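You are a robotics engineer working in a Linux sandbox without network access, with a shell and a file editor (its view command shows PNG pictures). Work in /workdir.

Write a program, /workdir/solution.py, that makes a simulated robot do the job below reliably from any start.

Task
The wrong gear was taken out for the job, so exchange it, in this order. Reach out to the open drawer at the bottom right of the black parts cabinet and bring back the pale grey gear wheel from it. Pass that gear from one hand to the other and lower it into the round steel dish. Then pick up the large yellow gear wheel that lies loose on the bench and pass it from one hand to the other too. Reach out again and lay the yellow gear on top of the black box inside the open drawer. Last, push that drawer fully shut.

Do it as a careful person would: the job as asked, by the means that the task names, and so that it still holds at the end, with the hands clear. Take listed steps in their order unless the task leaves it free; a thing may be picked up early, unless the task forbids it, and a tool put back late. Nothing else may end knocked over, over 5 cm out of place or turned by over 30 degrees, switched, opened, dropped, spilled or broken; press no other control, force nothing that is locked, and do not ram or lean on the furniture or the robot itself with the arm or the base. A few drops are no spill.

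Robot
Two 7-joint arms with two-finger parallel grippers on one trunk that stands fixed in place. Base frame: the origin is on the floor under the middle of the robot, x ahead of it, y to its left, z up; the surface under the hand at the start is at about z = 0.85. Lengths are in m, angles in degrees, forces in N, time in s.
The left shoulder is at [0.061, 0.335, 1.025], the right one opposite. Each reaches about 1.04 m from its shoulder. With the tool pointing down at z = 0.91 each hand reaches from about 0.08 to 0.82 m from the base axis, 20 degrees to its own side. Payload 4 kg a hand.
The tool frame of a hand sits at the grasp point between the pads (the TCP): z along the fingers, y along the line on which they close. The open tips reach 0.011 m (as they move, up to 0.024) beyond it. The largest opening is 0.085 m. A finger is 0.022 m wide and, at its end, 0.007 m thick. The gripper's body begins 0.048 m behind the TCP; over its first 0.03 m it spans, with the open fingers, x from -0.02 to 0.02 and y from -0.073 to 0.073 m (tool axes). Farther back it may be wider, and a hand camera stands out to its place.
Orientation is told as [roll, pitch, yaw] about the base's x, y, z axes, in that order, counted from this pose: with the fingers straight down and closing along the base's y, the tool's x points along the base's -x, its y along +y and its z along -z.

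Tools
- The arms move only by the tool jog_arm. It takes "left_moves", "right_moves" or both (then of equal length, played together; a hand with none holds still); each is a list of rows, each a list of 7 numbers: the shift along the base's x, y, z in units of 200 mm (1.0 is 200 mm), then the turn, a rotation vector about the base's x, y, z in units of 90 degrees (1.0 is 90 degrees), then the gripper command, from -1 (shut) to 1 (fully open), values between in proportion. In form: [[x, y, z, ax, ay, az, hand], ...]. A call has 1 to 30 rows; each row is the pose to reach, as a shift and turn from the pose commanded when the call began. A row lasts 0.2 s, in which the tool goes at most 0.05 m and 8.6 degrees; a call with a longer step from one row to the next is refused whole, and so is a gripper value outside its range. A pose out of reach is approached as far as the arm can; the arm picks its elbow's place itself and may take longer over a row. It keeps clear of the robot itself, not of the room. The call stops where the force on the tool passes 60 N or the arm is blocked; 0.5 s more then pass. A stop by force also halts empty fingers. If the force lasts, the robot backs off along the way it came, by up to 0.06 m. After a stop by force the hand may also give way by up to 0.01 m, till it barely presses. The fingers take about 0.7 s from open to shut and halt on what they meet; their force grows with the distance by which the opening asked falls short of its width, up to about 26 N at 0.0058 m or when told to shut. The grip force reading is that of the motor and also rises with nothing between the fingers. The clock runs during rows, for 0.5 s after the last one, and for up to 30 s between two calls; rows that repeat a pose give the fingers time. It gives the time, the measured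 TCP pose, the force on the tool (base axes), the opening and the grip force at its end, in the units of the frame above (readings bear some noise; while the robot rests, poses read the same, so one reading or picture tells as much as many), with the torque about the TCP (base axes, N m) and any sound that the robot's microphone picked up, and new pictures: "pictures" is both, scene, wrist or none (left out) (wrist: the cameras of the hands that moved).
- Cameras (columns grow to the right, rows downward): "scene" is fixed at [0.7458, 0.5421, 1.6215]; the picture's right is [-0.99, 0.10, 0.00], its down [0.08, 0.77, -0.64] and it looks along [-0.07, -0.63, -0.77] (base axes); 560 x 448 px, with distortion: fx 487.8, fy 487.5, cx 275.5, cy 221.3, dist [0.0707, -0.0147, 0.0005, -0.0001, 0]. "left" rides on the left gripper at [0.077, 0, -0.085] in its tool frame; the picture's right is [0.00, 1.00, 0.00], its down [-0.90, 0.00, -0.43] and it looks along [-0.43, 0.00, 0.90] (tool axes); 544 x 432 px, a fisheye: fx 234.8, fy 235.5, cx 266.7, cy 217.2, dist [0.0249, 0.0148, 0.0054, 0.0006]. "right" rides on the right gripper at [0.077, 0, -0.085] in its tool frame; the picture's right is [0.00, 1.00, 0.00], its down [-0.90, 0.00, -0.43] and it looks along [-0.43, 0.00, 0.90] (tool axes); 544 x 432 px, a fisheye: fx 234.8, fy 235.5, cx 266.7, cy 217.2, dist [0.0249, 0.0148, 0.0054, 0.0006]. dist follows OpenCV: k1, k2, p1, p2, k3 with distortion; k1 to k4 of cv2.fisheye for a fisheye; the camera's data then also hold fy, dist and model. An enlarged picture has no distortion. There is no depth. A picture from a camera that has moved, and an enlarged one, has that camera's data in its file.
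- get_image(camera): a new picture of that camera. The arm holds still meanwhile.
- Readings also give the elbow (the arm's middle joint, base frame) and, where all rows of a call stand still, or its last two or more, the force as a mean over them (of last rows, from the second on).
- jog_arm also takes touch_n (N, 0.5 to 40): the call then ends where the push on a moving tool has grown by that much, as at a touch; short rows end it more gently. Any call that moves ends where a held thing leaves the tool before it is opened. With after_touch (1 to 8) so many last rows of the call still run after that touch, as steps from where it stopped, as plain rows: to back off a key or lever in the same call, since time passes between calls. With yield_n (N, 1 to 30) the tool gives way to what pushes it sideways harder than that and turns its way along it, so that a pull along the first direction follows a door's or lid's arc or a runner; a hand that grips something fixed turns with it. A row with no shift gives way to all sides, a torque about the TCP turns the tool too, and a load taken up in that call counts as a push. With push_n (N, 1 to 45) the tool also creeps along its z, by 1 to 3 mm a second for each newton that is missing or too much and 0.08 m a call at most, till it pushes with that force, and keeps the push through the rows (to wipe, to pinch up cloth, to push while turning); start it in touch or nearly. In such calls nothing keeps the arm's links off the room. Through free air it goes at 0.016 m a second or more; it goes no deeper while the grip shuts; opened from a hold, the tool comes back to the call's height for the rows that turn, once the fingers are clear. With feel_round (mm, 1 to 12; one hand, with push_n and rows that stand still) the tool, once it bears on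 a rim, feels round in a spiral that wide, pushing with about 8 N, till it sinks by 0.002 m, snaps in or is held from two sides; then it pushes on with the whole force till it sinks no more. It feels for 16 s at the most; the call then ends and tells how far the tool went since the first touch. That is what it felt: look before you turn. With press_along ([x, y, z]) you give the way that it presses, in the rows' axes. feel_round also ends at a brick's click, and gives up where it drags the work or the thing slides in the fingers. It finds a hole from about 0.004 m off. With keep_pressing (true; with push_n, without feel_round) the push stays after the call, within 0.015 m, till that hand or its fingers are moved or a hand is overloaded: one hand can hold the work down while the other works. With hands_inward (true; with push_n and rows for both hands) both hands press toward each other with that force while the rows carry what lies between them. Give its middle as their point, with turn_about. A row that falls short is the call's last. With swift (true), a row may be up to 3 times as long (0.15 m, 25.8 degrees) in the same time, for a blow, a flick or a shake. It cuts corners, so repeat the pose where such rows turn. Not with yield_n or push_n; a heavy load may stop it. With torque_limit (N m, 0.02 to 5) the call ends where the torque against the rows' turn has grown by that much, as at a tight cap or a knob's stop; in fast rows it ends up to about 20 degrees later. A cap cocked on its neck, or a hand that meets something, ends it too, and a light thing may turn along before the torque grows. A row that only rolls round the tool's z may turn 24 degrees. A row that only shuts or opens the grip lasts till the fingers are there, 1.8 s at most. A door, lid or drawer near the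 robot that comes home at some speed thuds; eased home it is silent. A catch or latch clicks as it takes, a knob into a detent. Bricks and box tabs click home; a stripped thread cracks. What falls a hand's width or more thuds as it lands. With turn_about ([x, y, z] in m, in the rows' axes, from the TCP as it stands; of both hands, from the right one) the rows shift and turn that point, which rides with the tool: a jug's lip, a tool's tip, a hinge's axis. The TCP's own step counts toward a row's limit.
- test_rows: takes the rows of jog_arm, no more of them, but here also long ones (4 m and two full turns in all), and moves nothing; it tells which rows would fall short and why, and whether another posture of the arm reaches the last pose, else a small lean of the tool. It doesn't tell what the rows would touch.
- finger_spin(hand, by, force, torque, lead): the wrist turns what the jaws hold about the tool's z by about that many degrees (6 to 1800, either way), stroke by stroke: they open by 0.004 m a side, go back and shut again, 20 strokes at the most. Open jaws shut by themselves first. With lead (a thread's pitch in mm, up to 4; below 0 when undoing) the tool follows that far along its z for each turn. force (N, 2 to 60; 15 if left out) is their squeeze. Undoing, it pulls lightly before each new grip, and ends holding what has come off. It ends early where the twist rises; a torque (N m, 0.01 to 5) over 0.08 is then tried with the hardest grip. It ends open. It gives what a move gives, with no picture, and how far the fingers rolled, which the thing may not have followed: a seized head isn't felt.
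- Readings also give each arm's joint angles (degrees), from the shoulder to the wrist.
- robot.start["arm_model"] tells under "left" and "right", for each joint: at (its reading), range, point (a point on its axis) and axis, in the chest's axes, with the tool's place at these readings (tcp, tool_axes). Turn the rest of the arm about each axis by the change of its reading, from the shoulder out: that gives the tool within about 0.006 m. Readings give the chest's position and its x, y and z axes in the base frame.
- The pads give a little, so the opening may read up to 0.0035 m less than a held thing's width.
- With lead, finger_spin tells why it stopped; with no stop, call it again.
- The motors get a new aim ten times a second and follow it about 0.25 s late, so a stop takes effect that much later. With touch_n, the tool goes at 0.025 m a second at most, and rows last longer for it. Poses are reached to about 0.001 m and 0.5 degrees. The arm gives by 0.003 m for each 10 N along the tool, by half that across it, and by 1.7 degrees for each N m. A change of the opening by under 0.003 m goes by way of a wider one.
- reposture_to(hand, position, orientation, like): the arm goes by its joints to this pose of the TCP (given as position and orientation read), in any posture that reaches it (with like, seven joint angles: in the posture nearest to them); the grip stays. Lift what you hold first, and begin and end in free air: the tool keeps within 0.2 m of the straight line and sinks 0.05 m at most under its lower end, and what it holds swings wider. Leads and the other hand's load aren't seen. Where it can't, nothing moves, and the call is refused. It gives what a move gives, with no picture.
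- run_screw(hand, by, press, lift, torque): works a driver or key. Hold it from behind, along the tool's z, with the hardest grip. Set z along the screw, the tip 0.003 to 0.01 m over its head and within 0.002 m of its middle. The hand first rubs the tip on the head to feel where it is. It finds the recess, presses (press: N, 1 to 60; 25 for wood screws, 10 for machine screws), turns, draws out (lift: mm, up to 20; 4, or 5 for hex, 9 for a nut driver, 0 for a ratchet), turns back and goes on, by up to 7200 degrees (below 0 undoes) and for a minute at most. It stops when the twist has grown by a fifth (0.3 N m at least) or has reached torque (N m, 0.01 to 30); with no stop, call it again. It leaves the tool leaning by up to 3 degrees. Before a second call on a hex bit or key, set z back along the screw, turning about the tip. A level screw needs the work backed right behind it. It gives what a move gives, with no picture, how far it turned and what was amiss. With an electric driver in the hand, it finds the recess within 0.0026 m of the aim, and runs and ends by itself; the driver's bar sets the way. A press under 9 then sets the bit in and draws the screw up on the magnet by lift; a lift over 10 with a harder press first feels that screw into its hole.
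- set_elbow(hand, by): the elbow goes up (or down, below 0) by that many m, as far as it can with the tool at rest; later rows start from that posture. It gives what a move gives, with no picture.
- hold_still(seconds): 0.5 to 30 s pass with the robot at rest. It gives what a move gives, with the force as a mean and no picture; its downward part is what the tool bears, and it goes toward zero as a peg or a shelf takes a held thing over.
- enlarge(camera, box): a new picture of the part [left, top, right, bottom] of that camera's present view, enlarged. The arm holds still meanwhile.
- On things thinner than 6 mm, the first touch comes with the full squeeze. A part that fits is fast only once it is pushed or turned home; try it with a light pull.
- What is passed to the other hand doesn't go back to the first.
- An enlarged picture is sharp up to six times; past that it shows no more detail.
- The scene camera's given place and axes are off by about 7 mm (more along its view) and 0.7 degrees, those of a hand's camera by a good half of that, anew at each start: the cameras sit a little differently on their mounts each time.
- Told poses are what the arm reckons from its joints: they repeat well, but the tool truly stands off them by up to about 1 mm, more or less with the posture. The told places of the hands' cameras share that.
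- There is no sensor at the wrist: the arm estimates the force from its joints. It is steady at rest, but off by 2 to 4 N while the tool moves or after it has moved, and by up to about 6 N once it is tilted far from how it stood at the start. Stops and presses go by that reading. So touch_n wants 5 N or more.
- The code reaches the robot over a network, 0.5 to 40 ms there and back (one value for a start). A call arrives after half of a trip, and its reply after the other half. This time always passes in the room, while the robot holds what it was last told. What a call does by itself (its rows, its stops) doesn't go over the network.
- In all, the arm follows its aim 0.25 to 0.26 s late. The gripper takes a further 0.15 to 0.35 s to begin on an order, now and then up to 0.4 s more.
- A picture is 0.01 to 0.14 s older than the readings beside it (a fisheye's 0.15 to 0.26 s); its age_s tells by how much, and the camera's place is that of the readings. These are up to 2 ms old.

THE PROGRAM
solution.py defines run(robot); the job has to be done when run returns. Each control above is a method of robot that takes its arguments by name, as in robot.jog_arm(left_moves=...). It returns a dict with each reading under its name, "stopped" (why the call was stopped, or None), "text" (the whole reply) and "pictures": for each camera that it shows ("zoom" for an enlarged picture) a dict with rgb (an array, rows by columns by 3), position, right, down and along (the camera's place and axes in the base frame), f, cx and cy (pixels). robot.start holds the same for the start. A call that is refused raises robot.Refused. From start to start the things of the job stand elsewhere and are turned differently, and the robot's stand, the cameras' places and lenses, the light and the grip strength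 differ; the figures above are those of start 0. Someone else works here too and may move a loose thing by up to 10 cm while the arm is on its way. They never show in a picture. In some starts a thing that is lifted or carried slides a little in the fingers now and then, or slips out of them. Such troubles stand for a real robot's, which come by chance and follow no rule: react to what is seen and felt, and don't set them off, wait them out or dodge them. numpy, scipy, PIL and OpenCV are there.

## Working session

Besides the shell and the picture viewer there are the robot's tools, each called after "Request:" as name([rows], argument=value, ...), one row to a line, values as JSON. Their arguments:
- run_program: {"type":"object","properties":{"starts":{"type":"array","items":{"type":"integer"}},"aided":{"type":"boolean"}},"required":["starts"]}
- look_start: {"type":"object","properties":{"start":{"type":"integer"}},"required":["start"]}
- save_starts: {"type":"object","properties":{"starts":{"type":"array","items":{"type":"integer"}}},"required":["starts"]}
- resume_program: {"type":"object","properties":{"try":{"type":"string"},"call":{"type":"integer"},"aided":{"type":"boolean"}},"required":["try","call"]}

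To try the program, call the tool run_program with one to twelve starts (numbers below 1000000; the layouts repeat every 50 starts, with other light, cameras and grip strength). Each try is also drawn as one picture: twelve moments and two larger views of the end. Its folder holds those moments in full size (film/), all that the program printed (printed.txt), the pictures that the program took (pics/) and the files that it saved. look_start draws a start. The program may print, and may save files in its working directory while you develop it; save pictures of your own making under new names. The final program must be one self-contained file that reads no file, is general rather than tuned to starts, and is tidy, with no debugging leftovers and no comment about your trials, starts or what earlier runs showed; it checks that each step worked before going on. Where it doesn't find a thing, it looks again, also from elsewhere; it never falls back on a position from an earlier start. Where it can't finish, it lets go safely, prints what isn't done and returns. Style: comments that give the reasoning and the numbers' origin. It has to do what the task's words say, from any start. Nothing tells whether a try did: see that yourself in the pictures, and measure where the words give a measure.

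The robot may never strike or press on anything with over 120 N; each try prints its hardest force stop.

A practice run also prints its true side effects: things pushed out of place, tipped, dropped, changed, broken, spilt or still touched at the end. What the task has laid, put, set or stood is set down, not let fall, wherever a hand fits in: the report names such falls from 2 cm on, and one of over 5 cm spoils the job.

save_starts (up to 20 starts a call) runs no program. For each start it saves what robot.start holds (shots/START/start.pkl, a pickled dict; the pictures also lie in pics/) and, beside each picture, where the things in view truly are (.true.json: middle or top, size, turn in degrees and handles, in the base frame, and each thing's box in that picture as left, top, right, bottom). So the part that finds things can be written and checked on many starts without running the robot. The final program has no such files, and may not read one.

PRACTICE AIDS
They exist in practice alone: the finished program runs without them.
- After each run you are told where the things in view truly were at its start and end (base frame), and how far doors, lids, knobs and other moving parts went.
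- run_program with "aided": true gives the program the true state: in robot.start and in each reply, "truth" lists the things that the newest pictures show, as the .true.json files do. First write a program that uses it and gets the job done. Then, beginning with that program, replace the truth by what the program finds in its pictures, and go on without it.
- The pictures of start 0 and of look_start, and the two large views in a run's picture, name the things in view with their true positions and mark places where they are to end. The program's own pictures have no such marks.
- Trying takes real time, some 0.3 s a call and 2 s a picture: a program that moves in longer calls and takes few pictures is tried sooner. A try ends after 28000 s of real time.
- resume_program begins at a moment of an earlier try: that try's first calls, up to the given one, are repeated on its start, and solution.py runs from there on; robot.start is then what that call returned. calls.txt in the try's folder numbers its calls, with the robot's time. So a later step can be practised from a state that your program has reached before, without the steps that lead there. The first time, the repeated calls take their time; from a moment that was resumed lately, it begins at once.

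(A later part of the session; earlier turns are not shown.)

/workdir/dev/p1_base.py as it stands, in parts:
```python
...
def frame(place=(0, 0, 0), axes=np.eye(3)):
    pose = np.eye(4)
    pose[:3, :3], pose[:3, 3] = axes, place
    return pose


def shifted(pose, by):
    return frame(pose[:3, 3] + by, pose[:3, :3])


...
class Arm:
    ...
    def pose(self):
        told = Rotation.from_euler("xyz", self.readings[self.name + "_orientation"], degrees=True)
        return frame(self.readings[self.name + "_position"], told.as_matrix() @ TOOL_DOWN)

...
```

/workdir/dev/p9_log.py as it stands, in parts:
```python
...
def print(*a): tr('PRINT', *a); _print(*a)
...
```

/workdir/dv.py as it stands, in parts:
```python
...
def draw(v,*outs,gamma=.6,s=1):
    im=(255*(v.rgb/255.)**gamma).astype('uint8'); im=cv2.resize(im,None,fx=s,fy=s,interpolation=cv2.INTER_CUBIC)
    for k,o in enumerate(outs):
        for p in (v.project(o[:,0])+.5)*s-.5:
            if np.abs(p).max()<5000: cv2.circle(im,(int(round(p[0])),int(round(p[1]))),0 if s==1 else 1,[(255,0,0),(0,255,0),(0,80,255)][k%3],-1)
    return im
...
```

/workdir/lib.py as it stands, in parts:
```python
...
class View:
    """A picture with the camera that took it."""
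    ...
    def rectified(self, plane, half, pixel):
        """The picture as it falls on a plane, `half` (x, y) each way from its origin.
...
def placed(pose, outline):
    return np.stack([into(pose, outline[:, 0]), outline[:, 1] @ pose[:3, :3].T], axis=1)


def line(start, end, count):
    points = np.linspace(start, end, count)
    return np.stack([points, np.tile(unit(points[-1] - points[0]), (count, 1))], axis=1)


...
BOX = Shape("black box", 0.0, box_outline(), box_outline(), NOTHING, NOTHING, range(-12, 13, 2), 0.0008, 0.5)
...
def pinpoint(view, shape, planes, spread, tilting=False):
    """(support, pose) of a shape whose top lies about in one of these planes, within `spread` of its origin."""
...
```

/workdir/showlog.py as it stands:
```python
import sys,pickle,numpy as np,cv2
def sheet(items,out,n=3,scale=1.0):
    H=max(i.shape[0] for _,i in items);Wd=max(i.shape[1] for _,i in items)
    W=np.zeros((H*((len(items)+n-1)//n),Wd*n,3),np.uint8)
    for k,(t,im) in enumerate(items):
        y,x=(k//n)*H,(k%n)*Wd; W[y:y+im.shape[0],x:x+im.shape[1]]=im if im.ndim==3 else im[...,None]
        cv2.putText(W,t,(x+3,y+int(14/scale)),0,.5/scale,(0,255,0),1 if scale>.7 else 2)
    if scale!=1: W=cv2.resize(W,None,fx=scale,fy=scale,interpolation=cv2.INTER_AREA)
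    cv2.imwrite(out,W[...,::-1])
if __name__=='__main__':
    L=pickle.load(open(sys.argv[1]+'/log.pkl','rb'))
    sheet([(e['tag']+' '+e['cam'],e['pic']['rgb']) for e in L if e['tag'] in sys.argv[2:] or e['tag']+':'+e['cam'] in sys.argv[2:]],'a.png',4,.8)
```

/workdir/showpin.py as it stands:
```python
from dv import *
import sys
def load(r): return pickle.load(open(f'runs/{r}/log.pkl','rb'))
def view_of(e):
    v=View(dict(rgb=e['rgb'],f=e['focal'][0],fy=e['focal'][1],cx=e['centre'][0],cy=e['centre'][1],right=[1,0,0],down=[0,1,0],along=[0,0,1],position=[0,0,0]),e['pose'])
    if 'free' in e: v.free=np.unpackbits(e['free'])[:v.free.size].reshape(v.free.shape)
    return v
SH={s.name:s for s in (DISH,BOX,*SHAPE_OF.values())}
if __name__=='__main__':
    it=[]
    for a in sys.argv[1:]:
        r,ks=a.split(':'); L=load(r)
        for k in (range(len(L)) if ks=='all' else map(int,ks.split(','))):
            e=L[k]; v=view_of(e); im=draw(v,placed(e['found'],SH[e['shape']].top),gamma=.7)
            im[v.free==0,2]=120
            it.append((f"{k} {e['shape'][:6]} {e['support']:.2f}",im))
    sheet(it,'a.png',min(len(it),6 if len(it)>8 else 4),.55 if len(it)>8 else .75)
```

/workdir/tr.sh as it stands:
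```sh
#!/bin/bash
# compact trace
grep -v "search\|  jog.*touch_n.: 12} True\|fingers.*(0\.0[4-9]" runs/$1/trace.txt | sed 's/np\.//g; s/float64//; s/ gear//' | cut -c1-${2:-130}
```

Request:
run_program(starts=[30,81,82,86,87,89], aided=true)

```text
start 30: the program ran to its end; ended at 441 s after 269 calls; force stops 0; side effects: drawer b1 was changed; drawer b4 was changed; drawer e2 was changed; drawer f1 was changed; drawer f6 was changed; drawer f7 was changed; picture: runs/026_start30/film.png
truly, at the start (base frame, m): large gear wheel middle [0.773, -0.031, 0.903], turned -90.0 degrees; parts dish middle [0.267, 0.376, 0.867], turned 81.0 degrees; large gear wheel middle [0.656, -0.091, 0.855], turned -128.0 degrees; project box middle [0.777, -0.029, 0.886], turned -90.0 degrees; bottom-row far-right drawer middle [0.803, -0.029, 0.889], slid to 0.115 (shut 0.0, open 0.118); sweep button middle [0.487, 0.508, 0.883], slid to -0.0 (shut 0.0, open 0.003); battery pack middle [0.541, 0.512, 0.896], turned -90.0 degrees; relay middle [0.86, -0.07, 1.11], turned -90.0 degrees; servo tester switch middle [0.487, 0.544, 0.882], turned to -12.0 degrees (shut -12.0, open 12.0); servo horn middle [0.549, 0.578, 0.921], turned to -0.0 degrees (shut -92.0, open 92.0); servo tester middle [0.515, 0.55, 0.884], turned -90.0 degrees
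truly, at the end (base frame, m): large gear wheel middle [0.269, 0.376, 0.859], turned 113.0 degrees; parts dish middle [0.267, 0.376, 0.867], turned 81.0 degrees; large gear wheel middle [0.714, -0.039, 0.855], turned -122.0 degrees; project box middle [0.754, -0.02, 0.886], turned -92.0 degrees; bottom-row far-right drawer middle [0.79, -0.021, 0.889], slid to 0.118 (shut 0.0, open 0.118); servo tester switch middle [0.487, 0.544, 0.882], turned to -12.0 degrees (shut -12.0, open 12.0); servo angle dial middle [0.491, 0.588, 0.889], turned to -0.0 degrees (shut -90.0, open 90.0); sweep button middle [0.487, 0.508, 0.883], slid to -0.0 (shut 0.0, open 0.003); servo tester middle [0.515, 0.55, 0.884], turned -90.0 degrees; servo horn middle [0.549, 0.578, 0.921], turned to -0.0 degrees (shut -92.0, open 92.0); battery pack middle [0.541, 0.512, 0.896], turned -90.0 degrees; practice board middle [0.52, 0.69, 0.858], turned -86.0 degrees; jumper wire middle [0.479, 0.751, 0.852], turned -55.0 degrees; flux brush middle [0.488, 0.825, 0.866], turned -32.0 degrees; jumper wire middle [0.52, 0.779, 0.852], turned -15.0 degrees; three-way terminal block middle [0.578, 0.715, 0.857], turned -62.0 degrees
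truly, parts that move: bottom-row far-right drawer slides from 0 (shut) to 118 (open) mm: 115 at the start, 101.1 to 118 on the way, 118 at the end; sweep button slides from 0 (shut) to 3 (open) mm: -0 at the start, -0 to -0 on the way, -0 at the end; servo tester switch turns from -12 (shut) to 12 (open) degrees: -12 at the start, -12 to -12 on the way, -12 at the end; servo horn turns from -92 (shut) to 92 (open) degrees: -0 at the start, -0 to -0 on the way, -0 at the end; servo angle dial turns from -90 (shut) to 90 (open) degrees: -0 at the start, -0 to -0 on the way, -0 at the end; fifth-lowest-row far-right drawer slides from 0 (shut) to 118 (open) mm: 4 at the start, 4 to 4 on the way, 4 at the end; fourth-lowest-row far-right drawer slides from 0 (shut) to 118 (open) mm: 0 at the start, 0 to 0.7 on the way, 0 at the end; fifth-lowest-row fourth-from-left drawer slides from 0 (shut) to 118 (open) mm: 0 at the start, 0 to 0 on the way, 0 at the end
Looking again: dropped.
Looking again: dropped.
Looking again: the grey gear has moved.
Looking again: dropped.
Looking again: dropped.
Stopped: the right hand didn't get to [ 0.713 -0.04   0.914]. Not done: yellow gear on to the box; drawer shut.

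start 81: the program ran to its end; ended at 1755 s after 1408 calls; force stops 0; side effects: gear grey was dropped, not set down; large gear wheel was let fall 13 cm into its place; picture: runs/026_start81/film.png
truly, at the start (base frame, m): large gear wheel middle [0.823, -0.081, 0.903], turned -90.0 degrees; parts dish middle [0.301, 0.12, 0.867], turned 132.0 degrees; large gear wheel middle [0.604, -0.373, 0.855], turned -92.0 degrees; project box middle [0.827, -0.079, 0.886], turned -90.0 degrees; bottom-row far-right drawer middle [0.853, -0.079, 0.889], slid to 0.115 (shut 0.0, open 0.118)
truly, at the end (base frame, m): large gear wheel middle [0.774, -0.062, 0.874], turned -95.0 degrees; parts dish middle [0.301, 0.12, 0.867], turned 132.0 degrees; large gear wheel middle [0.604, -0.373, 0.855], turned -92.0 degrees; project box middle [0.831, -0.079, 0.886], turned -90.0 degrees; bottom-row far-right drawer middle [0.859, -0.079, 0.889], slid to 0.1093 (shut 0.0, open 0.118); servo angle dial middle [0.541, 0.538, 0.889], turned to -0.0 degrees (shut -90.0, open 90.0); servo tester switch middle [0.537, 0.494, 0.882], turned to -12.0 degrees (shut -12.0, open 12.0); sweep button middle [0.537, 0.458, 0.883], slid to -0.0 (shut 0.0, open 0.003); servo tester middle [0.565, 0.5, 0.884], turned -90.0 degrees; jumper wire middle [0.528, 0.702, 0.852], turned -55.0 degrees; servo horn middle [0.599, 0.528, 0.921], turned to -0.0 degrees (shut -92.0, open 92.0); practice board middle [0.57, 0.64, 0.858], turned -86.0 degrees; battery pack middle [0.591, 0.462, 0.896], turned -90.0 degrees; flux brush middle [0.538, 0.775, 0.866], turned -32.0 degrees; jumper wire middle [0.569, 0.729, 0.852], turned -15.0 degrees; alcohol dispenser dish middle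 [0.55, 0.85, 0.95], slid to -0.0 (shut 0.0, open 0.007)
truly, parts that move: bottom-row far-right drawer slides from 0 (shut) to 118 (open) mm: 115 at the start, 109.3 to 115 on the way, 109.3 at the end; sweep button slides from 0 (shut) to 3 (open) mm: -0 at the start, -0 to -0 on the way, -0 at the end; servo tester switch turns from -12 (shut) to 12 (open) degrees: -12 at the start, -12 to -12 on the way, -12 at the end; servo angle dial turns from -90 (shut) to 90 (open) degrees: -0 at the start, -0 to -0 on the way, -0 at the end; servo horn turns from -92 (shut) to 92 (open) degrees: -0 at the start, -0 to -0 on the way, -0 at the end; alcohol dispenser dish slides from 0 (shut) to 7 (open) mm: -0 at the start, -0 to -0 on the way, -0 at the end; fourth-lowest-row far-right drawer slides from 0 (shut) to 118 (open) mm: 0 at the start, 0 to 0 on the way, 0 at the end; fifth-lowest-row far-right drawer slides from 0 (shut) to 118 (open) mm: 4 at the start, 4 to 4 on the way, 4 at the end
Looking again: dropped.
Looking again: dropped.
Looking again: the grey gear has moved.
Stopped: the grey gear can't be got from where it lies. Not done: grey gear into the dish; yellow gear on to the box; drawer shut.

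start 82: the program ran to its end; ended at 529 s after 323 calls; force stops 0; side effects: cabinet was pushed out of place; gear yellow was dropped, not set down; gear grey was dropped, not set down; picture: runs/026_start82/film.png
truly, at the start (base frame, m): large gear wheel middle [0.823, 0.019, 0.903], turned -90.0 degrees; parts dish middle [0.596, 0.156, 0.867], turned 65.0 degrees; large gear wheel middle [0.636, -0.125, 0.855], turned -125.0 degrees; project box middle [0.827, 0.021, 0.886], turned -90.0 degrees; bottom-row far-right drawer middle [0.853, 0.021, 0.889], slid to 0.115 (shut 0.0, open 0.118); sweep button middle [0.537, 0.558, 0.883], slid to -0.0 (shut 0.0, open 0.003)
truly, at the end (base frame, m): large gear wheel middle [0.597, 0.155, 0.859], turned -25.0 degrees; parts dish middle [0.596, 0.156, 0.867], turned 65.0 degrees; large gear wheel middle [0.772, 0.012, 0.855], turned -117.0 degrees; project box middle [0.85, -0.042, 0.886], turned -85.0 degrees; bottom-row far-right drawer middle [0.877, -0.039, 0.889], slid to 0.0913 (shut 0.0, open 0.118); sweep button middle [0.537, 0.558, 0.883], slid to -0.0 (shut 0.0, open 0.003); servo tester switch middle [0.537, 0.594, 0.882], turned to -12.0 degrees (shut -12.0, open 12.0); servo angle dial middle [0.541, 0.638, 0.889], turned to -0.0 degrees (shut -90.0, open 90.0); servo tester middle [0.565, 0.6, 0.884], turned -90.0 degrees; battery pack middle [0.591, 0.562, 0.896], turned -90.0 degrees; servo horn middle [0.599, 0.628, 0.921], turned to -0.0 degrees (shut -92.0, open 92.0); practice board middle [0.57, 0.74, 0.858], turned -86.0 degrees
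truly, parts that move: bottom-row far-right drawer slides from 0 (shut) to 118 (open) mm: 115 at the start, 84.5 to 115 on the way, 91.3 at the end; sweep button slides from 0 (shut) to 3 (open) mm: -0 at the start, -0 to -0 on the way, -0 at the end; servo tester switch turns from -12 (shut) to 12 (open) degrees: -12 at the start, -12 to -12 on the way, -12 at the end; servo horn turns from -92 (shut) to 92 (open) degrees: -0 at the start, -0 to -0 on the way, -0 at the end; servo angle dial turns from -90 (shut) to 90 (open) degrees: -0 at the start, -0 to -0 on the way, -0 at the end; fifth-lowest-row far-right drawer slides from 0 (shut) to 118 (open) mm: 4 at the start, 4 to 4 on the way, 4 at the end; fourth-lowest-row far-right drawer slides from 0 (shut) to 118 (open) mm: 0 at the start, 0 to 0 on the way, 0 at the end; motors drawer slides from 0 (shut) to 118 (open) mm: 0 at the start, 0 to 0 on the way, 0 at the end
Looking again: dropped.
Looking again: dropped.
Looking again: dropped.
Looking again: dropped.
Looking again: the yellow gear has moved.
Looking again: the yellow gear has moved.
Stopped: the left hand didn't get to [0.771 0.023 0.912]. Not done: yellow gear on to the box; drawer shut.

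start 86: the program ran to its end; ended at 1080 s after 653 calls; force stops 0; side effects: gear yellow tipped; gear yellow on the floor; gear yellow was dropped, not set down; gear grey was dropped, not set down; picture: runs/026_start86/film.png
truly, at the start (base frame, m): large gear wheel middle [0.873, -0.031, 0.903], turned -90.0 degrees; parts dish middle [0.546, 0.203, 0.867], turned -90.0 degrees; large gear wheel middle [0.733, -0.221, 0.855], turned 75.0 degrees; project box middle [0.877, -0.029, 0.886], turned -90.0 degrees; bottom-row far-right drawer middle [0.903, -0.029, 0.889], slid to 0.115 (shut 0.0, open 0.118)
truly, at the end (base frame, m): large gear wheel middle [0.547, 0.203, 0.859], turned -52.0 degrees; parts dish middle [0.546, 0.203, 0.867], turned -90.0 degrees; project box middle [0.879, -0.027, 0.886], turned -90.0 degrees; bottom-row far-right drawer middle [0.907, -0.029, 0.889], slid to 0.1114 (shut 0.0, open 0.118); servo tester switch middle [0.587, 0.544, 0.882], turned to -12.0 degrees (shut -12.0, open 12.0); servo angle dial middle [0.591, 0.588, 0.889], turned to -0.0 degrees (shut -90.0, open 90.0); sweep button middle [0.587, 0.508, 0.883], slid to -0.0 (shut 0.0, open 0.003); servo tester middle [0.615, 0.55, 0.884], turned -90.0 degrees; servo horn middle [0.649, 0.578, 0.921], turned to -0.0 degrees (shut -92.0, open 92.0); battery pack middle [0.641, 0.512, 0.896], turned -90.0 degrees; jumper wire middle [0.579, 0.751, 0.852], turned -55.0 degrees; practice board middle [0.62, 0.69, 0.858], turned -86.0 degrees
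truly, parts that move: bottom-row far-right drawer slides from 0 (shut) to 118 (open) mm: 115 at the start, 111.4 to 115 on the way, 111.4 at the end; sweep button slides from 0 (shut) to 3 (open) mm: -0 at the start, -0 to -0 on the way, -0 at the end; servo tester switch turns from -12 (shut) to 12 (open) degrees: -12 at the start, -12 to -12 on the way, -12 at the end; servo angle dial turns from -90 (shut) to 90 (open) degrees: -0 at the start, -0 to -0 on the way, -0 at the end; servo horn turns from -92 (shut) to 92 (open) degrees: -0 at the start, -0 to -0 on the way, -0 at the end; fourth-lowest-row far-right drawer slides from 0 (shut) to 118 (open) mm: 0 at the start, 0 to 0 on the way, 0 at the end; fifth-lowest-row far-right drawer slides from 0 (shut) to 118 (open) mm: 4 at the start, 4 to 4 on the way, 4 at the end; third-lowest-row far-right drawer slides from 0 (shut) to 118 (open) mm: 0 at the start, 0 to 0 on the way, 0 at the end
Looking again: dropped.
Looking again: dropped.
Looking again: dropped.
Looking again: the grey gear has moved.
Looking again: dropped.
Stopped: the yellow gear is nowhere to be seen. Not done: yellow gear on to the box; drawer shut.

start 87: the program ran to its end; ended at 645 s after 392 calls; force stops 0; side effects: gear grey was dropped, not set down; gear yellow was dropped, not set down; picture: runs/026_start87/film.png
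truly, at the start (base frame, m): large gear wheel middle [0.823, -0.031, 0.903], turned -90.0 degrees; parts dish middle [0.606, 0.308, 0.867], turned -37.0 degrees; large gear wheel middle [0.579, -0.145, 0.855], turned -95.0 degrees; project box middle [0.827, -0.029, 0.886], turned -90.0 degrees; bottom-row far-right drawer middle [0.853, -0.029, 0.889], slid to 0.115 (shut 0.0, open 0.118); sweep button middle [0.537, 0.508, 0.883], slid to -0.0 (shut 0.0, open 0.003); battery pack middle [0.591, 0.512, 0.896], turned -90.0 degrees; servo tester switch middle [0.537, 0.544, 0.882], turned to -12.0 degrees (shut -12.0, open 12.0); servo tester middle [0.565, 0.55, 0.884], turned -90.0 degrees; servo horn middle [0.599, 0.578, 0.921], turned to -0.0 degrees (shut -92.0, open 92.0); servo angle dial middle [0.541, 0.588, 0.889], turned to -0.0 degrees (shut -90.0, open 90.0)
truly, at the end (base frame, m): large gear wheel middle [0.606, 0.307, 0.859], turned -24.0 degrees; parts dish middle [0.606, 0.308, 0.867], turned -37.0 degrees; large gear wheel middle [0.94, -0.029, 0.903], turned 176.0 degrees; project box middle [0.941, -0.03, 0.886], turned -90.0 degrees; bottom-row far-right drawer middle [0.969, -0.029, 0.889], slid to 0.0 (shut 0.0, open 0.118); servo tester switch middle [0.537, 0.544, 0.882], turned to -12.0 degrees (shut -12.0, open 12.0); servo angle dial middle [0.541, 0.588, 0.889], turned to -0.0 degrees (shut -90.0, open 90.0); sweep button middle [0.537, 0.508, 0.883], slid to -0.0 (shut 0.0, open 0.003); servo tester middle [0.565, 0.55, 0.884], turned -90.0 degrees; servo horn middle [0.599, 0.578, 0.921], turned to -0.0 degrees (shut -92.0, open 92.0); battery pack middle [0.591, 0.512, 0.896], turned -90.0 degrees; practice board middle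 [0.57, 0.69, 0.858], turned -86.0 degrees; flux brush middle [0.538, 0.825, 0.866], turned -32.0 degrees
truly, parts that move: bottom-row far-right drawer slides from 0 (shut) to 118 (open) mm: 115 at the start, -0 to 115 on the way, 0 at the end; sweep button slides from 0 (shut) to 3 (open) mm: -0 at the start, -0 to -0 on the way, -0 at the end; servo tester switch turns from -12 (shut) to 12 (open) degrees: -12 at the start, -12 to -12 on the way, -12 at the end; servo horn turns from -92 (shut) to 92 (open) degrees: -0 at the start, -0 to -0 on the way, -0 at the end; servo angle dial turns from -90 (shut) to 90 (open) degrees: -0 at the start, -0 to -0 on the way, -0 at the end; fifth-lowest-row far-right drawer slides from 0 (shut) to 118 (open) mm: 4 at the start, 4 to 4 on the way, 4 at the end; fifth-lowest-row seventh-from-left drawer slides from 0 (shut) to 118 (open) mm: 0 at the start, 0 to 0 on the way, 0 at the end; fourth-lowest-row far-right drawer slides from 0 (shut) to 118 (open) mm: 0 at the start, 0 to 0 on the way, 0 at the end
Looking again: dropped.
Looking again: dropped.
Looking again: dropped.
Looking again: dropped.
Looking again: dropped.
Looking again: the yellow gear slipped from the left hand.
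The gears are exchanged and the drawer is shut.

start 89: the program ran to its end; ended at 472 s after 365 calls; force stops 0; side effects: gear grey was dropped, not set down; picture: runs/026_start89/film.png
truly, at the start (base frame, m): large gear wheel middle [0.823, -0.031, 0.903], turned -90.0 degrees; parts dish middle [0.455, 0.38, 0.867], turned -130.0 degrees; large gear wheel middle [0.503, -0.074, 0.855], turned -86.0 degrees; project box middle [0.827, -0.029, 0.886], turned -90.0 degrees; bottom-row far-right drawer middle [0.853, -0.029, 0.889], slid to 0.115 (shut 0.0, open 0.118); sweep button middle [0.537, 0.508, 0.883], slid to -0.0 (shut 0.0, open 0.003); battery pack middle [0.591, 0.512, 0.896], turned -90.0 degrees; servo tester switch middle [0.537, 0.544, 0.882], turned to -12.0 degrees (shut -12.0, open 12.0); servo horn middle [0.599, 0.578, 0.921], turned to -0.0 degrees (shut -92.0, open 92.0); servo tester middle [0.565, 0.55, 0.884], turned -90.0 degrees; servo angle dial middle [0.541, 0.588, 0.889], turned to -0.0 degrees (shut -90.0, open 90.0); jumper wire middle [0.507, 0.628, 0.852], turned 50.0 degrees
truly, at the end (base frame, m): parts dish middle [0.455, 0.38, 0.867], turned -130.0 degrees; large gear wheel middle [0.503, -0.074, 0.855], turned -86.0 degrees; project box middle [0.828, -0.029, 0.886], turned -90.0 degrees; bottom-row far-right drawer middle [0.857, -0.029, 0.889], slid to 0.1118 (shut 0.0, open 0.118); servo tester switch middle [0.537, 0.544, 0.882], turned to -12.0 degrees (shut -12.0, open 12.0); servo angle dial middle [0.541, 0.588, 0.889], turned to -0.0 degrees (shut -90.0, open 90.0); sweep button middle [0.537, 0.508, 0.883], slid to -0.0 (shut 0.0, open 0.003); servo tester middle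 [0.565, 0.55, 0.884], turned -90.0 degrees; servo horn middle [0.599, 0.578, 0.921], turned to -0.0 degrees (shut -92.0, open 92.0); battery pack middle [0.591, 0.512, 0.896], turned -90.0 degrees; jumper wire middle [0.529, 0.751, 0.852], turned -55.0 degrees; practice board middle [0.57, 0.69, 0.858], turned -86.0 degrees; flux brush middle [0.538, 0.825, 0.866], turned -32.0 degrees; jumper wire middle [0.57, 0.779, 0.852], turned -15.0 degrees
truly, parts that move: bottom-row far-right drawer slides from 0 (shut) to 118 (open) mm: 115 at the start, 111.8 to 115 on the way, 111.8 at the end; sweep button slides from 0 (shut) to 3 (open) mm: -0 at the start, -0 to -0 on the way, -0 at the end; servo tester switch turns from -12 (shut) to 12 (open) degrees: -12 at the start, -12 to -12 on the way, -12 at the end; servo horn turns from -92 (shut) to 92 (open) degrees: -0 at the start, -0 to -0 on the way, -0 at the end; servo angle dial turns from -90 (shut) to 90 (open) degrees: -0 at the start, -0 to -0 on the way, -0 at the end; fifth-lowest-row seventh-from-left drawer slides from 0 (shut) to 118 (open) mm: 0 at the start, 0 to 0 on the way, 0 at the end; fifth-lowest-row sixth-from-left drawer slides from 0 (shut) to 118 (open) mm: 0 at the start, 0 to 0 on the way, 0 at the end; fourth-lowest-row seventh-from-left drawer slides from 0 (shut) to 118 (open) mm: 0 at the start, 0 to 0 on the way, 0 at the end
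Looking again: dropped.
Looking again: dropped.
Stopped: the grey gear is nowhere to be seen. Not done: grey gear into the dish; yellow gear on to the box; drawer shut.
```

```bash
cd /workdir && for s in 30 81 82 86 87 89; do echo == $s; grep "DROPPED\|drag_clear\|PRINT Stop" runs/026_start$s/trace.txt | cut -c1-150; done; echo; ./tr.sh 026_start30 150 | tail -14; echo;  ./tr.sh 026_start82 150 | tail -28 | grep -v " pin"
```

```text
== 30
 114.6 #60 DROPPED grey gear from [-74.0, -16.3, 104.1] to ([-188.0, -17.0, -43.0], 0)
 165.4 #93 DROPPED grey gear from [-81.1, 14.0, 112.2] to ([-77.1, 14.5, -43.0], 0)
 250.9 #149 DROPPED grey gear from [-52.6, 2.3, 110.6] to ([-319.7, -11.4, -43.0], 0)
 408.1 #250 DROPPED yellow gear from [-66.9, -6.3, 108.6] to ([-57.7, -9.3, -43.0], 0)
 428.5 #263 PRINT Stopped: the right hand didn't get to [ 0.713 -0.04   0.914]. Not done: yellow gear on to the box; drawer shut.
== 81
 111.6 #60 DROPPED grey gear from [-55.0, -1.7, 103.8] to ([-200.6, -4.2, -46.0], 180)
 161.4 #94 DROPPED grey gear from [-72.7, 12.4, 112.9] to ([-53.6, 15.8, -24.0], 90)
 560.4 #476 drag_clear grey gear 
 964.4 #786 drag_clear grey gear 
1351.0 #1097 drag_clear grey gear 
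1754.5 #1408 PRINT Stopped: the grey gear can't be got from where it lies. Not done: grey gear into the dish; yellow gear on to the box; drawer shut.
== 82
 124.1 #74 DROPPED grey gear from [-45.2, -23.1, 103.6] to ([-106.7, -54.6, -46.0], 180)
 175.1 #112 DROPPED grey gear from [-61.2, -27.1, 113.2] to ([-87.1, -33.3, -43.0], 0)
 225.8 #149 DROPPED grey gear from [-68.6, 10.2, 110.6] to ([-125.5, 149.9, -46.0], 180)
 390.4 #254 DROPPED yellow gear from [-76.6, -4.1, 111.5] to ([-53.6, -7.2, -43.0], 0)
 512.6 #316 PRINT Stopped: the left hand didn't get to [0.771 0.023 0.912]. Not done: yellow gear on to the box; drawer shut.
== 86
 112.7 #60 DROPPED grey gear from [-68.8, 3.6, 104.5] to ([-82.0, 3.9, -46.0], 180)
 163.1 #94 DROPPED grey gear from [-59.4, -9.7, 106.9] to ([-178.6, -10.8, -43.0], 0)
 213.5 #127 DROPPED grey gear from [-58.7, -10.6, 115.6] to ([-64.7, 0.1, -46.0], 180)
 213.5 #131 drag_clear grey gear 
 661.2 #334 DROPPED yellow gear from [-49.9, -19.2, 112.4] to ([-683.7, -175.2, -897.0], 180)
1080.3 #653 PRINT Stopped: the yellow gear is nowhere to be seen. Not done: yellow gear on to the box; drawer shut.
== 87
 126.1 #69 DROPPED grey gear from [-48.6, 2.8, 103.6] to ([-153.3, 2.4, -43.0], 0)
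 176.7 #104 DROPPED grey gear from [-65.7, 20.0, 113.6] to ([-105.8, 165.3, -43.0], 0)
 229.6 #138 DROPPED grey gear from [-63.2, -1.0, 104.0] to ([-81.3, 4.2, -46.0], 180)
 395.7 #241 DROPPED yellow gear from [-73.1, 27.4, 110.5] to ([-67.2, 29.4, -43.0], 0)
 445.2 #273 DROPPED yellow gear from [-66.7, 16.0, 103.5] to ([-111.3, 17.0, -47.0], 180)
== 89
 121.1 #69 DROPPED grey gear from [-75.9, -14.1, 103.6] to ([-146.4, -5.1, -46.0], 180)
 171.3 #101 DROPPED grey gear from [-53.2, -28.4, 113.8] to ([-1013.1, -76.9, -847.0], 0)
 471.7 #365 PRINT Stopped: the grey gear is nowhere to be seen. Not done: grey gear into the dish; yellow gear on to the box; drawer shut.

 389.7 #242  grip right moved [0.3, -0.1, -0.4] [0.0, -0.6] w 0.0336 err [0.5, 0.0, -2.1]
 408.1 #250 DROPPED yellow from [-66.9, -6.3, 108.6] to ([-57.7, -9.3, -43.0], 0)
 408.1 #250 PRINT Looking again: dropped.
 408.1 #250 free_hands
 408.1 #250 find yellow 
 408.1 #252   pin47 yellow 0.69 hub 0.80 z 0.8544 ([0.716, -0.039, 0.855], 0)
 408.1 #252  inspect scene ([0.717, -0.0376, 0.85], True_, 0) err [1.0, 1.4]
 408.1 #252 pick right yellow 
 423.1 #259   pin48 black box 0.94 hub 0.00 z 0.8934 ([0.778, -0.029, 0.886], 0)
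 423.1 #259  inspect right ([0.7758, -0.0289, 0.898], (-0.1), 0) err [-2.2, 0.1]
 424.3 #261   pin49 yellow 0.80 hub 0.92 z 0.8561 ([0.716, -0.039, 0.855], 0)
 424.3 #261  inspect right ([0.7148, -0.0388, 0.85], True_, 0) err [-1.2, 0.2]
 428.5 #263 PRINT Stopped: the right hand didn't get to [ 0.713 -0.04   0.914]. Not done: yellow on to the box; drawer shut.
 428.5 #263 free_hands

 468.7 #300  inspect right ([0.7728, 0.0059, 0.85], True_, 0) err [0.8, -6.1]
 475.7 #304  inspect scene None err None
 475.7 #305  inspect scene ([0.7735, 0.0192, 0.85], False_, 86) err [1.5, 7.2]
 475.7 #305 pick left yellow 
 499.9 #312  inspect left ([0.826, 0.0222, 0.898], (0.1), 0) err [-2.0, 1.2]
 501.1 #314  inspect left ([0.7711, 0.0115, 0.85], True_, 1) err [-0.9, -0.5]
 512.6 #316 PRINT Stopped: the left hand didn't get to [0.771 0.023 0.912]. Not done: yellow on to the box; drawer shut.
 512.6 #316 free_hands
 514.2 #317 stopped jog_arm stopped in row 3 (left hand): the arm was blocked (hand on something outside); the command
```

```bash
cd /workdir && grep -v " pin\|search\|None err None" runs/026_start81/trace.txt | sed -n '/161.4/,$p' | sed 's/np\.//g; s/float64//; s/ gear//' | cut -c1-150 | head -34; echo; grep -v " pin\|search\|None err None" runs/026_start86/trace.txt | sed -n '/213.5/,$p' | sed 's/np\.//g; s/float64//; s/ gear//' | cut -c1-150 | head -16; echo; cat runs/02[2-4]_*/trace.txt | grep -o "stance.*" | awk '{print $4}' | sort -n | tail -12 | tr '\n' ' '
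```

```text
 161.4 #94 DROPPED grey from [-72.7, 12.4, 112.9] to ([-53.6, 15.8, -24.0], 90)
 161.4 #94 PRINT Looking again: dropped.
 161.4 #94 free_hands
 161.4 #94 find grey 
 238.1 #203  inspect right ([0.6052, -0.379, 0.85], False_, 0) err [-168.8, -317.0]
 244.7 #205 pick right grey 
 247.7 #206  fingers right (0.0678,) 0.0681 lag [0.2, 0.2, 0.3] [0.2502, -0.5598, 1.0603]
 255.3 #210 PRINT Looking again: the grey has moved.
 255.3 #210 free_hands
 261.8 #212 find grey 
 544.5 #472  inspect left ([0.7677, -0.0612, 0.85], False_, 86) err [-6.3, 0.8]
 560.4 #476 drag_clear grey 
 562.1 #477   jog right {} True miss [0.1, -0.1, 0.0] [-1.4, -3.2, 0.3]
 562.1 #477  fingers right (0,) 0.0 lag [0.1, -0.1, 0.0] [0.2501, -0.5601, 1.06]
 573.5 #482   jog right {} True miss [0.3, 0.0, 1.0] [0.3, -0.2, 0.3]
 575.8 #483 stopped jog_arm stopped in row 9 (right hand): the force on the tool changed by as much as was asked; the 
 575.8 #483   jog right {'touch_n': 6} False miss [0.8, -0.5, 25.3] [-0.7, 0.0, 1.2]
 579.3 #484   jog right {'touch_n': 15} True miss [-1.0, 0.3, 0.2] [-1.2, -2.1, 0.5]
 580.4 #485   jog right {} True miss [-1.0, 0.7, 0.4] [-1.4, -0.2, -1.0]
 580.4 #485 free_hands
 581.9 #486  fingers right (0.04,) 0.04 lag [-0.9, 0.5, 0.2] [0.712, -0.0444, 0.9843]
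 592.4 #490 find grey 
 847.8 #747  inspect left ([0.7691, -0.0629, 0.85], False_, 90) err [-4.9, -0.9]
 873.1 #756  inspect right ([0.7677, -0.0604, 0.85], False_, 90) err [-6.3, 1.6]
 964.4 #786 drag_clear grey 
 965.9 #787   jog right {} True miss [0.1, 0.0, -0.1] [-1.1, -2.0, -0.2]
 965.9 #787  fingers right (0,) 0.0 lag [0.1, 0.0, -0.1] [0.2501, -0.56, 1.0599]
 977.2 #792   jog right {} True miss [-0.6, 0.8, 0.5] [-0.8, -1.5, 0.9]
 979.5 #793 stopped jog_arm stopped in row 9 (right hand): the force on the tool changed by as much as was asked; the 
 979.5 #793   jog right {'touch_n': 6} False miss [0.7, -0.1, 25.3] [-1.1, -1.3, 2.1]
 983.0 #794   jog right {'touch_n': 15} True miss [-0.5, 0.3, -0.3] [-1.3, -1.1, 1.0]
 984.1 #795   jog right {} True miss [-0.9, 0.6, 0.1] [-1.3, -1.5, 0.0]
 984.1 #795 free_hands
 985.4 #796  fingers right (0.04,) 0.04 lag [-0.9, 0.6, 0.0] [0.7126, -0.0462, 0.9834]

 213.5 #127 DROPPED grey from [-58.7, -10.6, 115.6] to ([-64.7, 0.1, -46.0], 180)
 213.5 #127 PRINT Looking again: dropped.
 213.5 #127 free_hands
 213.5 #127 find grey 
 213.5 #131  inspect scene ([0.8162, -0.0256, 0.85], False_, 0) err [3.2, 1.4]
 213.5 #131 drag_clear grey 
 216.8 #132   jog right {} True miss [0.1, 0.1, -0.1] [1.7, -1.2, 1.7]
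 216.8 #132  fingers right (0,) 0.0 lag [0.1, 0.1, -0.1] [0.2501, -0.5599, 1.0599]
 228.5 #137   jog right {} True miss [0.2, 0.6, 0.4] [-0.3, -1.0, 3.2]
 232.0 #138   jog right {'touch_n': 6} True miss [0.1, -0.3, -0.5] [-0.3, -0.9, 3.2]
 235.6 #139   jog right {'touch_n': 15} True miss [-0.3, -0.1, -0.3] [1.7, -0.9, 1.8]
 236.7 #140   jog right {} True miss [-0.2, -0.5, 0.9] [1.3, -1.0, -0.4]
 236.7 #140 free_hands
 238.0 #141  fingers right (0.04,) 0.0399 lag [0.0, -0.1, 0.4] [0.7311, -0.0256, 0.9253]
 251.0 #147 find grey 
 251.0 #151  inspect scene ([0.8162, -0.0256, 0.85], False_, 0) err [3.2, 1.4]

67 67 67 68 68 71 73 77 83 85 94 124 
```

```bash
cd /workdir && python3 - <<'E'
from dv import *
from showpin import view_of
it=[]
for r in ('024_start54','024_start104','026_start87'):
    L=pickle.load(open(f'runs/{r}/log.pkl','rb'))
    es=[e for e in L if e['shape']=='black box' and e['pose'][2,3]<1.2 and e['support']>.7]
    e=es[0]; v=view_of(e); t=e['truth']['centre']
    for z in (.919,):
        im,pts=v.rectified(frame([t[0],t[1],z]),(.085,.095),.0003)
        im=(255*(np.clip(im,0,255)/255)**.6).astype('uint8')
        for a in range(-80,81,10):
            c=int(.085/.0003+a/.3); cv2.line(im,(c,310),(c,322),(255,0,0),1)
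            if a%20==0: cv2.putText(im,str(a),(c-12,305),0,.4,(255,255,0),1)
        for a in range(-90,91,10):
            c=int(.095/.0003+a/.3); cv2.line(im,(240,c),(252,c),(255,0,0),1)
            if a%20==0 and a: cv2.putText(im,str(a),(256,c+4),0,.4,(255,255,0),1)
        it.append(im); print(r,v.pose[:3,3]-t)
cv2.imwrite('a.png',np.hstack(it)[...,::-1])
E
```

```text
024_start54 [-0.043 -0.003  0.245]
024_start104 [-0.041 -0.002  0.238]
026_start87 [-0.058 -0.003  0.243]
```

View /workdir/a.png

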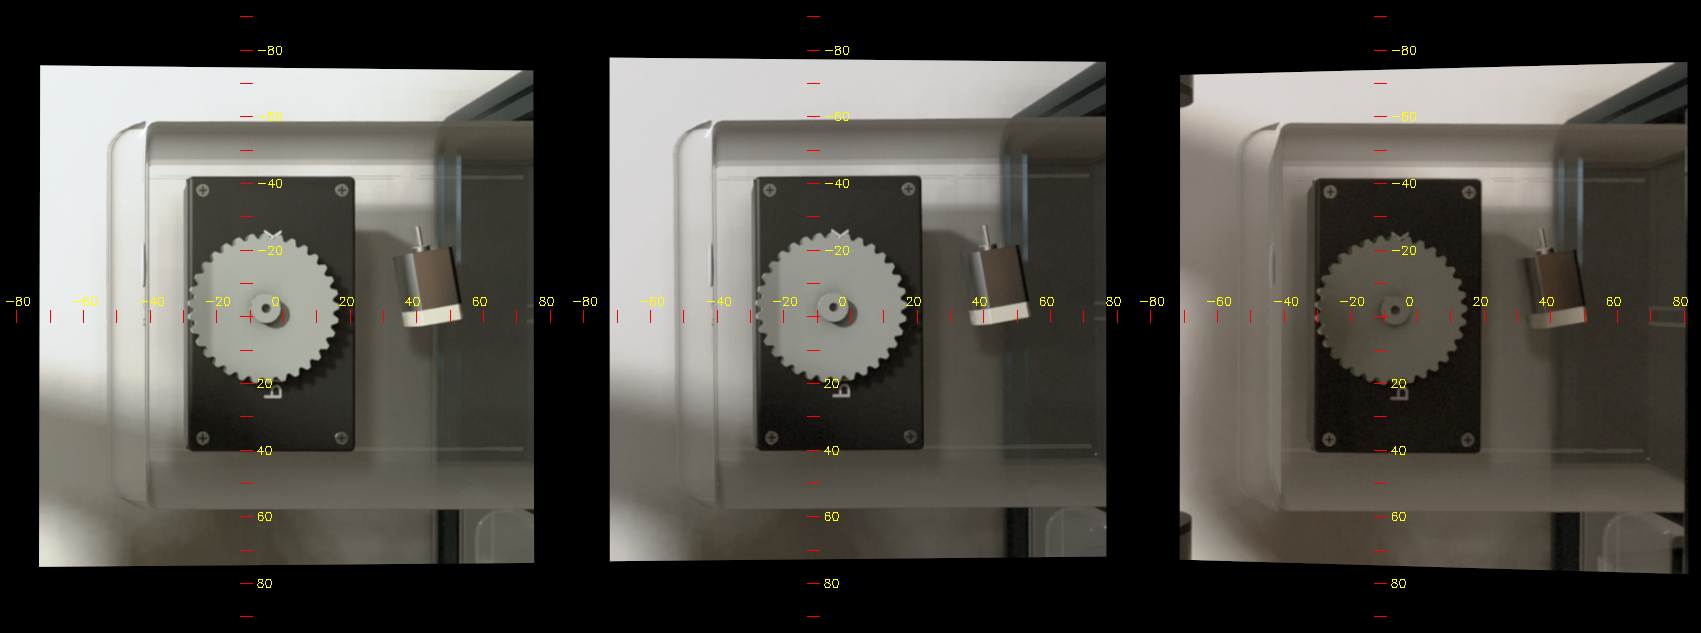

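```bash
cd /workdir && python3 - <<'E'
from dv import *
from showpin import view_of
it=[]
def wall(D,y,z0,z1):
    return placed(D,np.vstack([line((-.041,s*y,z),(.06,s*y,z),50) for s in (1,-1) for z in (z0,z1)]+[line((-.041,s*y,z0),(-.041,s*y,z1),25) for s in (1,-1)]+[line((-.052,-.05,z1),(-.052,.05,z1),50)]))
for f in ('025_start30/pics/092','025_start35/pics/141'):
    j=json.load(open(f'runs/{f}_zoom.json')); j['rgb']=cv2.imread(f'runs/{f}_zoom.png')[...,::-1].copy(); v=View(j)
    s,p=pinpoint(v,BOX,[frame([.777 if '30' in f[:12] else .877,-.029,.898])],.04)
    ray=p[:3,3]-v.pose[:3,3]; p=shifted(p,ray*(.898-p[2,3])/ray[2]); print(s,p[:3,3])
    it.append(cv2.resize(draw(v,wall(p,.0585,-.027,.020),placed(p,BOX.top),s=2,gamma=.8),(900,720),interpolation=cv2.INTER_AREA))
cv2.imwrite('a.png',np.hstack(it)[...,::-1])
E
```

```text
0.7858477144472238 [ 0.776 -0.04   0.898]
0.8359702459542712 [ 0.889 -0.033  0.898]
```

View /workdir/a.png

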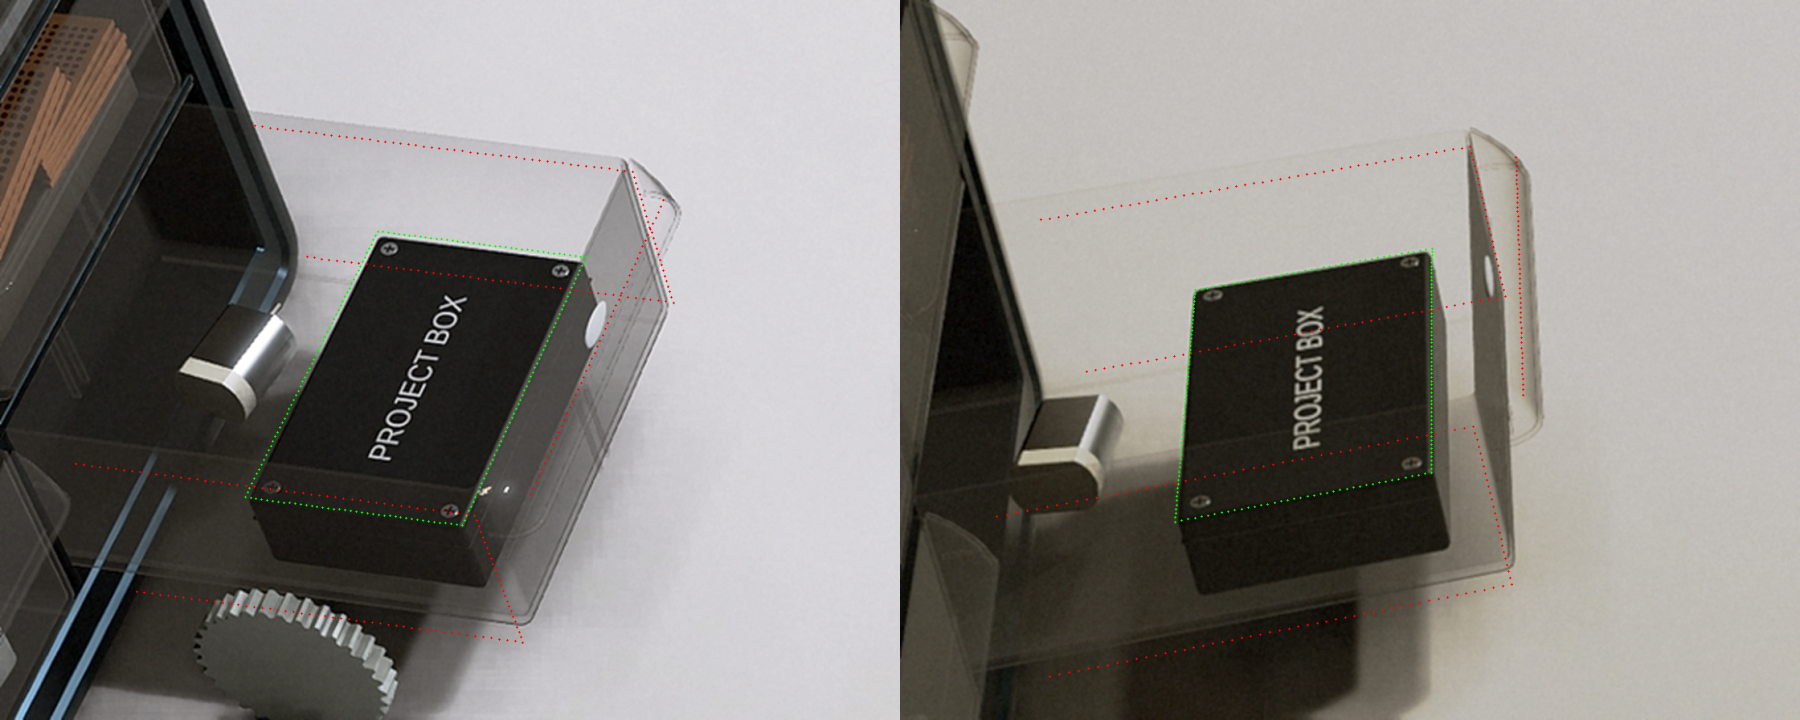

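```bash
cd /workdir && cat > t19.py <<'E'
from dv import *
from showpin import view_of
views=[]
for f in ('025_start30/pics/092','025_start35/pics/141'):
    j=json.load(open(f'runs/{f}_zoom.json')); j['rgb']=cv2.imread(f'runs/{f}_zoom.png')[...,::-1].copy(); v=View(j)
    s,p=pinpoint(v,BOX,[frame([.777 if '30' in f[:12] else .877,-.029,.898])],.04)
    ray=p[:3,3]-v.pose[:3,3]; p=shifted(p,ray*(.898-p[2,3])/ray[2]); views.append((v,p))
# rectify on to the planes y=+-0.0555 (side walls), seen from the scene camera
it=[]
for v,p in views:
  for y in (.0555,-.0555):
    pl=p@frame([0,y,0],np.column_stack([[1,0,0],[0,0,-1],[0,1,0]]))
    im,_=v.rectified(pl,(.075,.045),.0002)
    im=(255*(np.clip(im,0,255)/255)**.7).astype('uint8')
    g=cv2.cvtColor(im,cv2.COLOR_RGB2GRAY); g=cv2.createCLAHE(6,(4,3)).apply(g); im=cv2.cvtColor(g,cv2.COLOR_GRAY2RGB)
    for a in range(-40,41,5):
        c=int(225-a/.2); cv2.line(im,(330,c),(342,c),(255,0,0),1)
        if a%10==0: cv2.putText(im,str(a),(346,c+4),0,.45,(255,255,0),1)
    for a in range(-70,71,5):
        c=int(375+a/.2); cv2.line(im,(c,15),(c,27),(255,0,0),1)
        if a%10==0: cv2.putText(im,str(a),(c-12,12),0,.4,(255,255,0),1)
    it.append(im)
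cv2.imwrite('a.png',np.vstack([np.hstack(it[:2]),np.hstack(it[2:])])[...,::-1])
E
python3 t19.py
```

```text
(no output)
```

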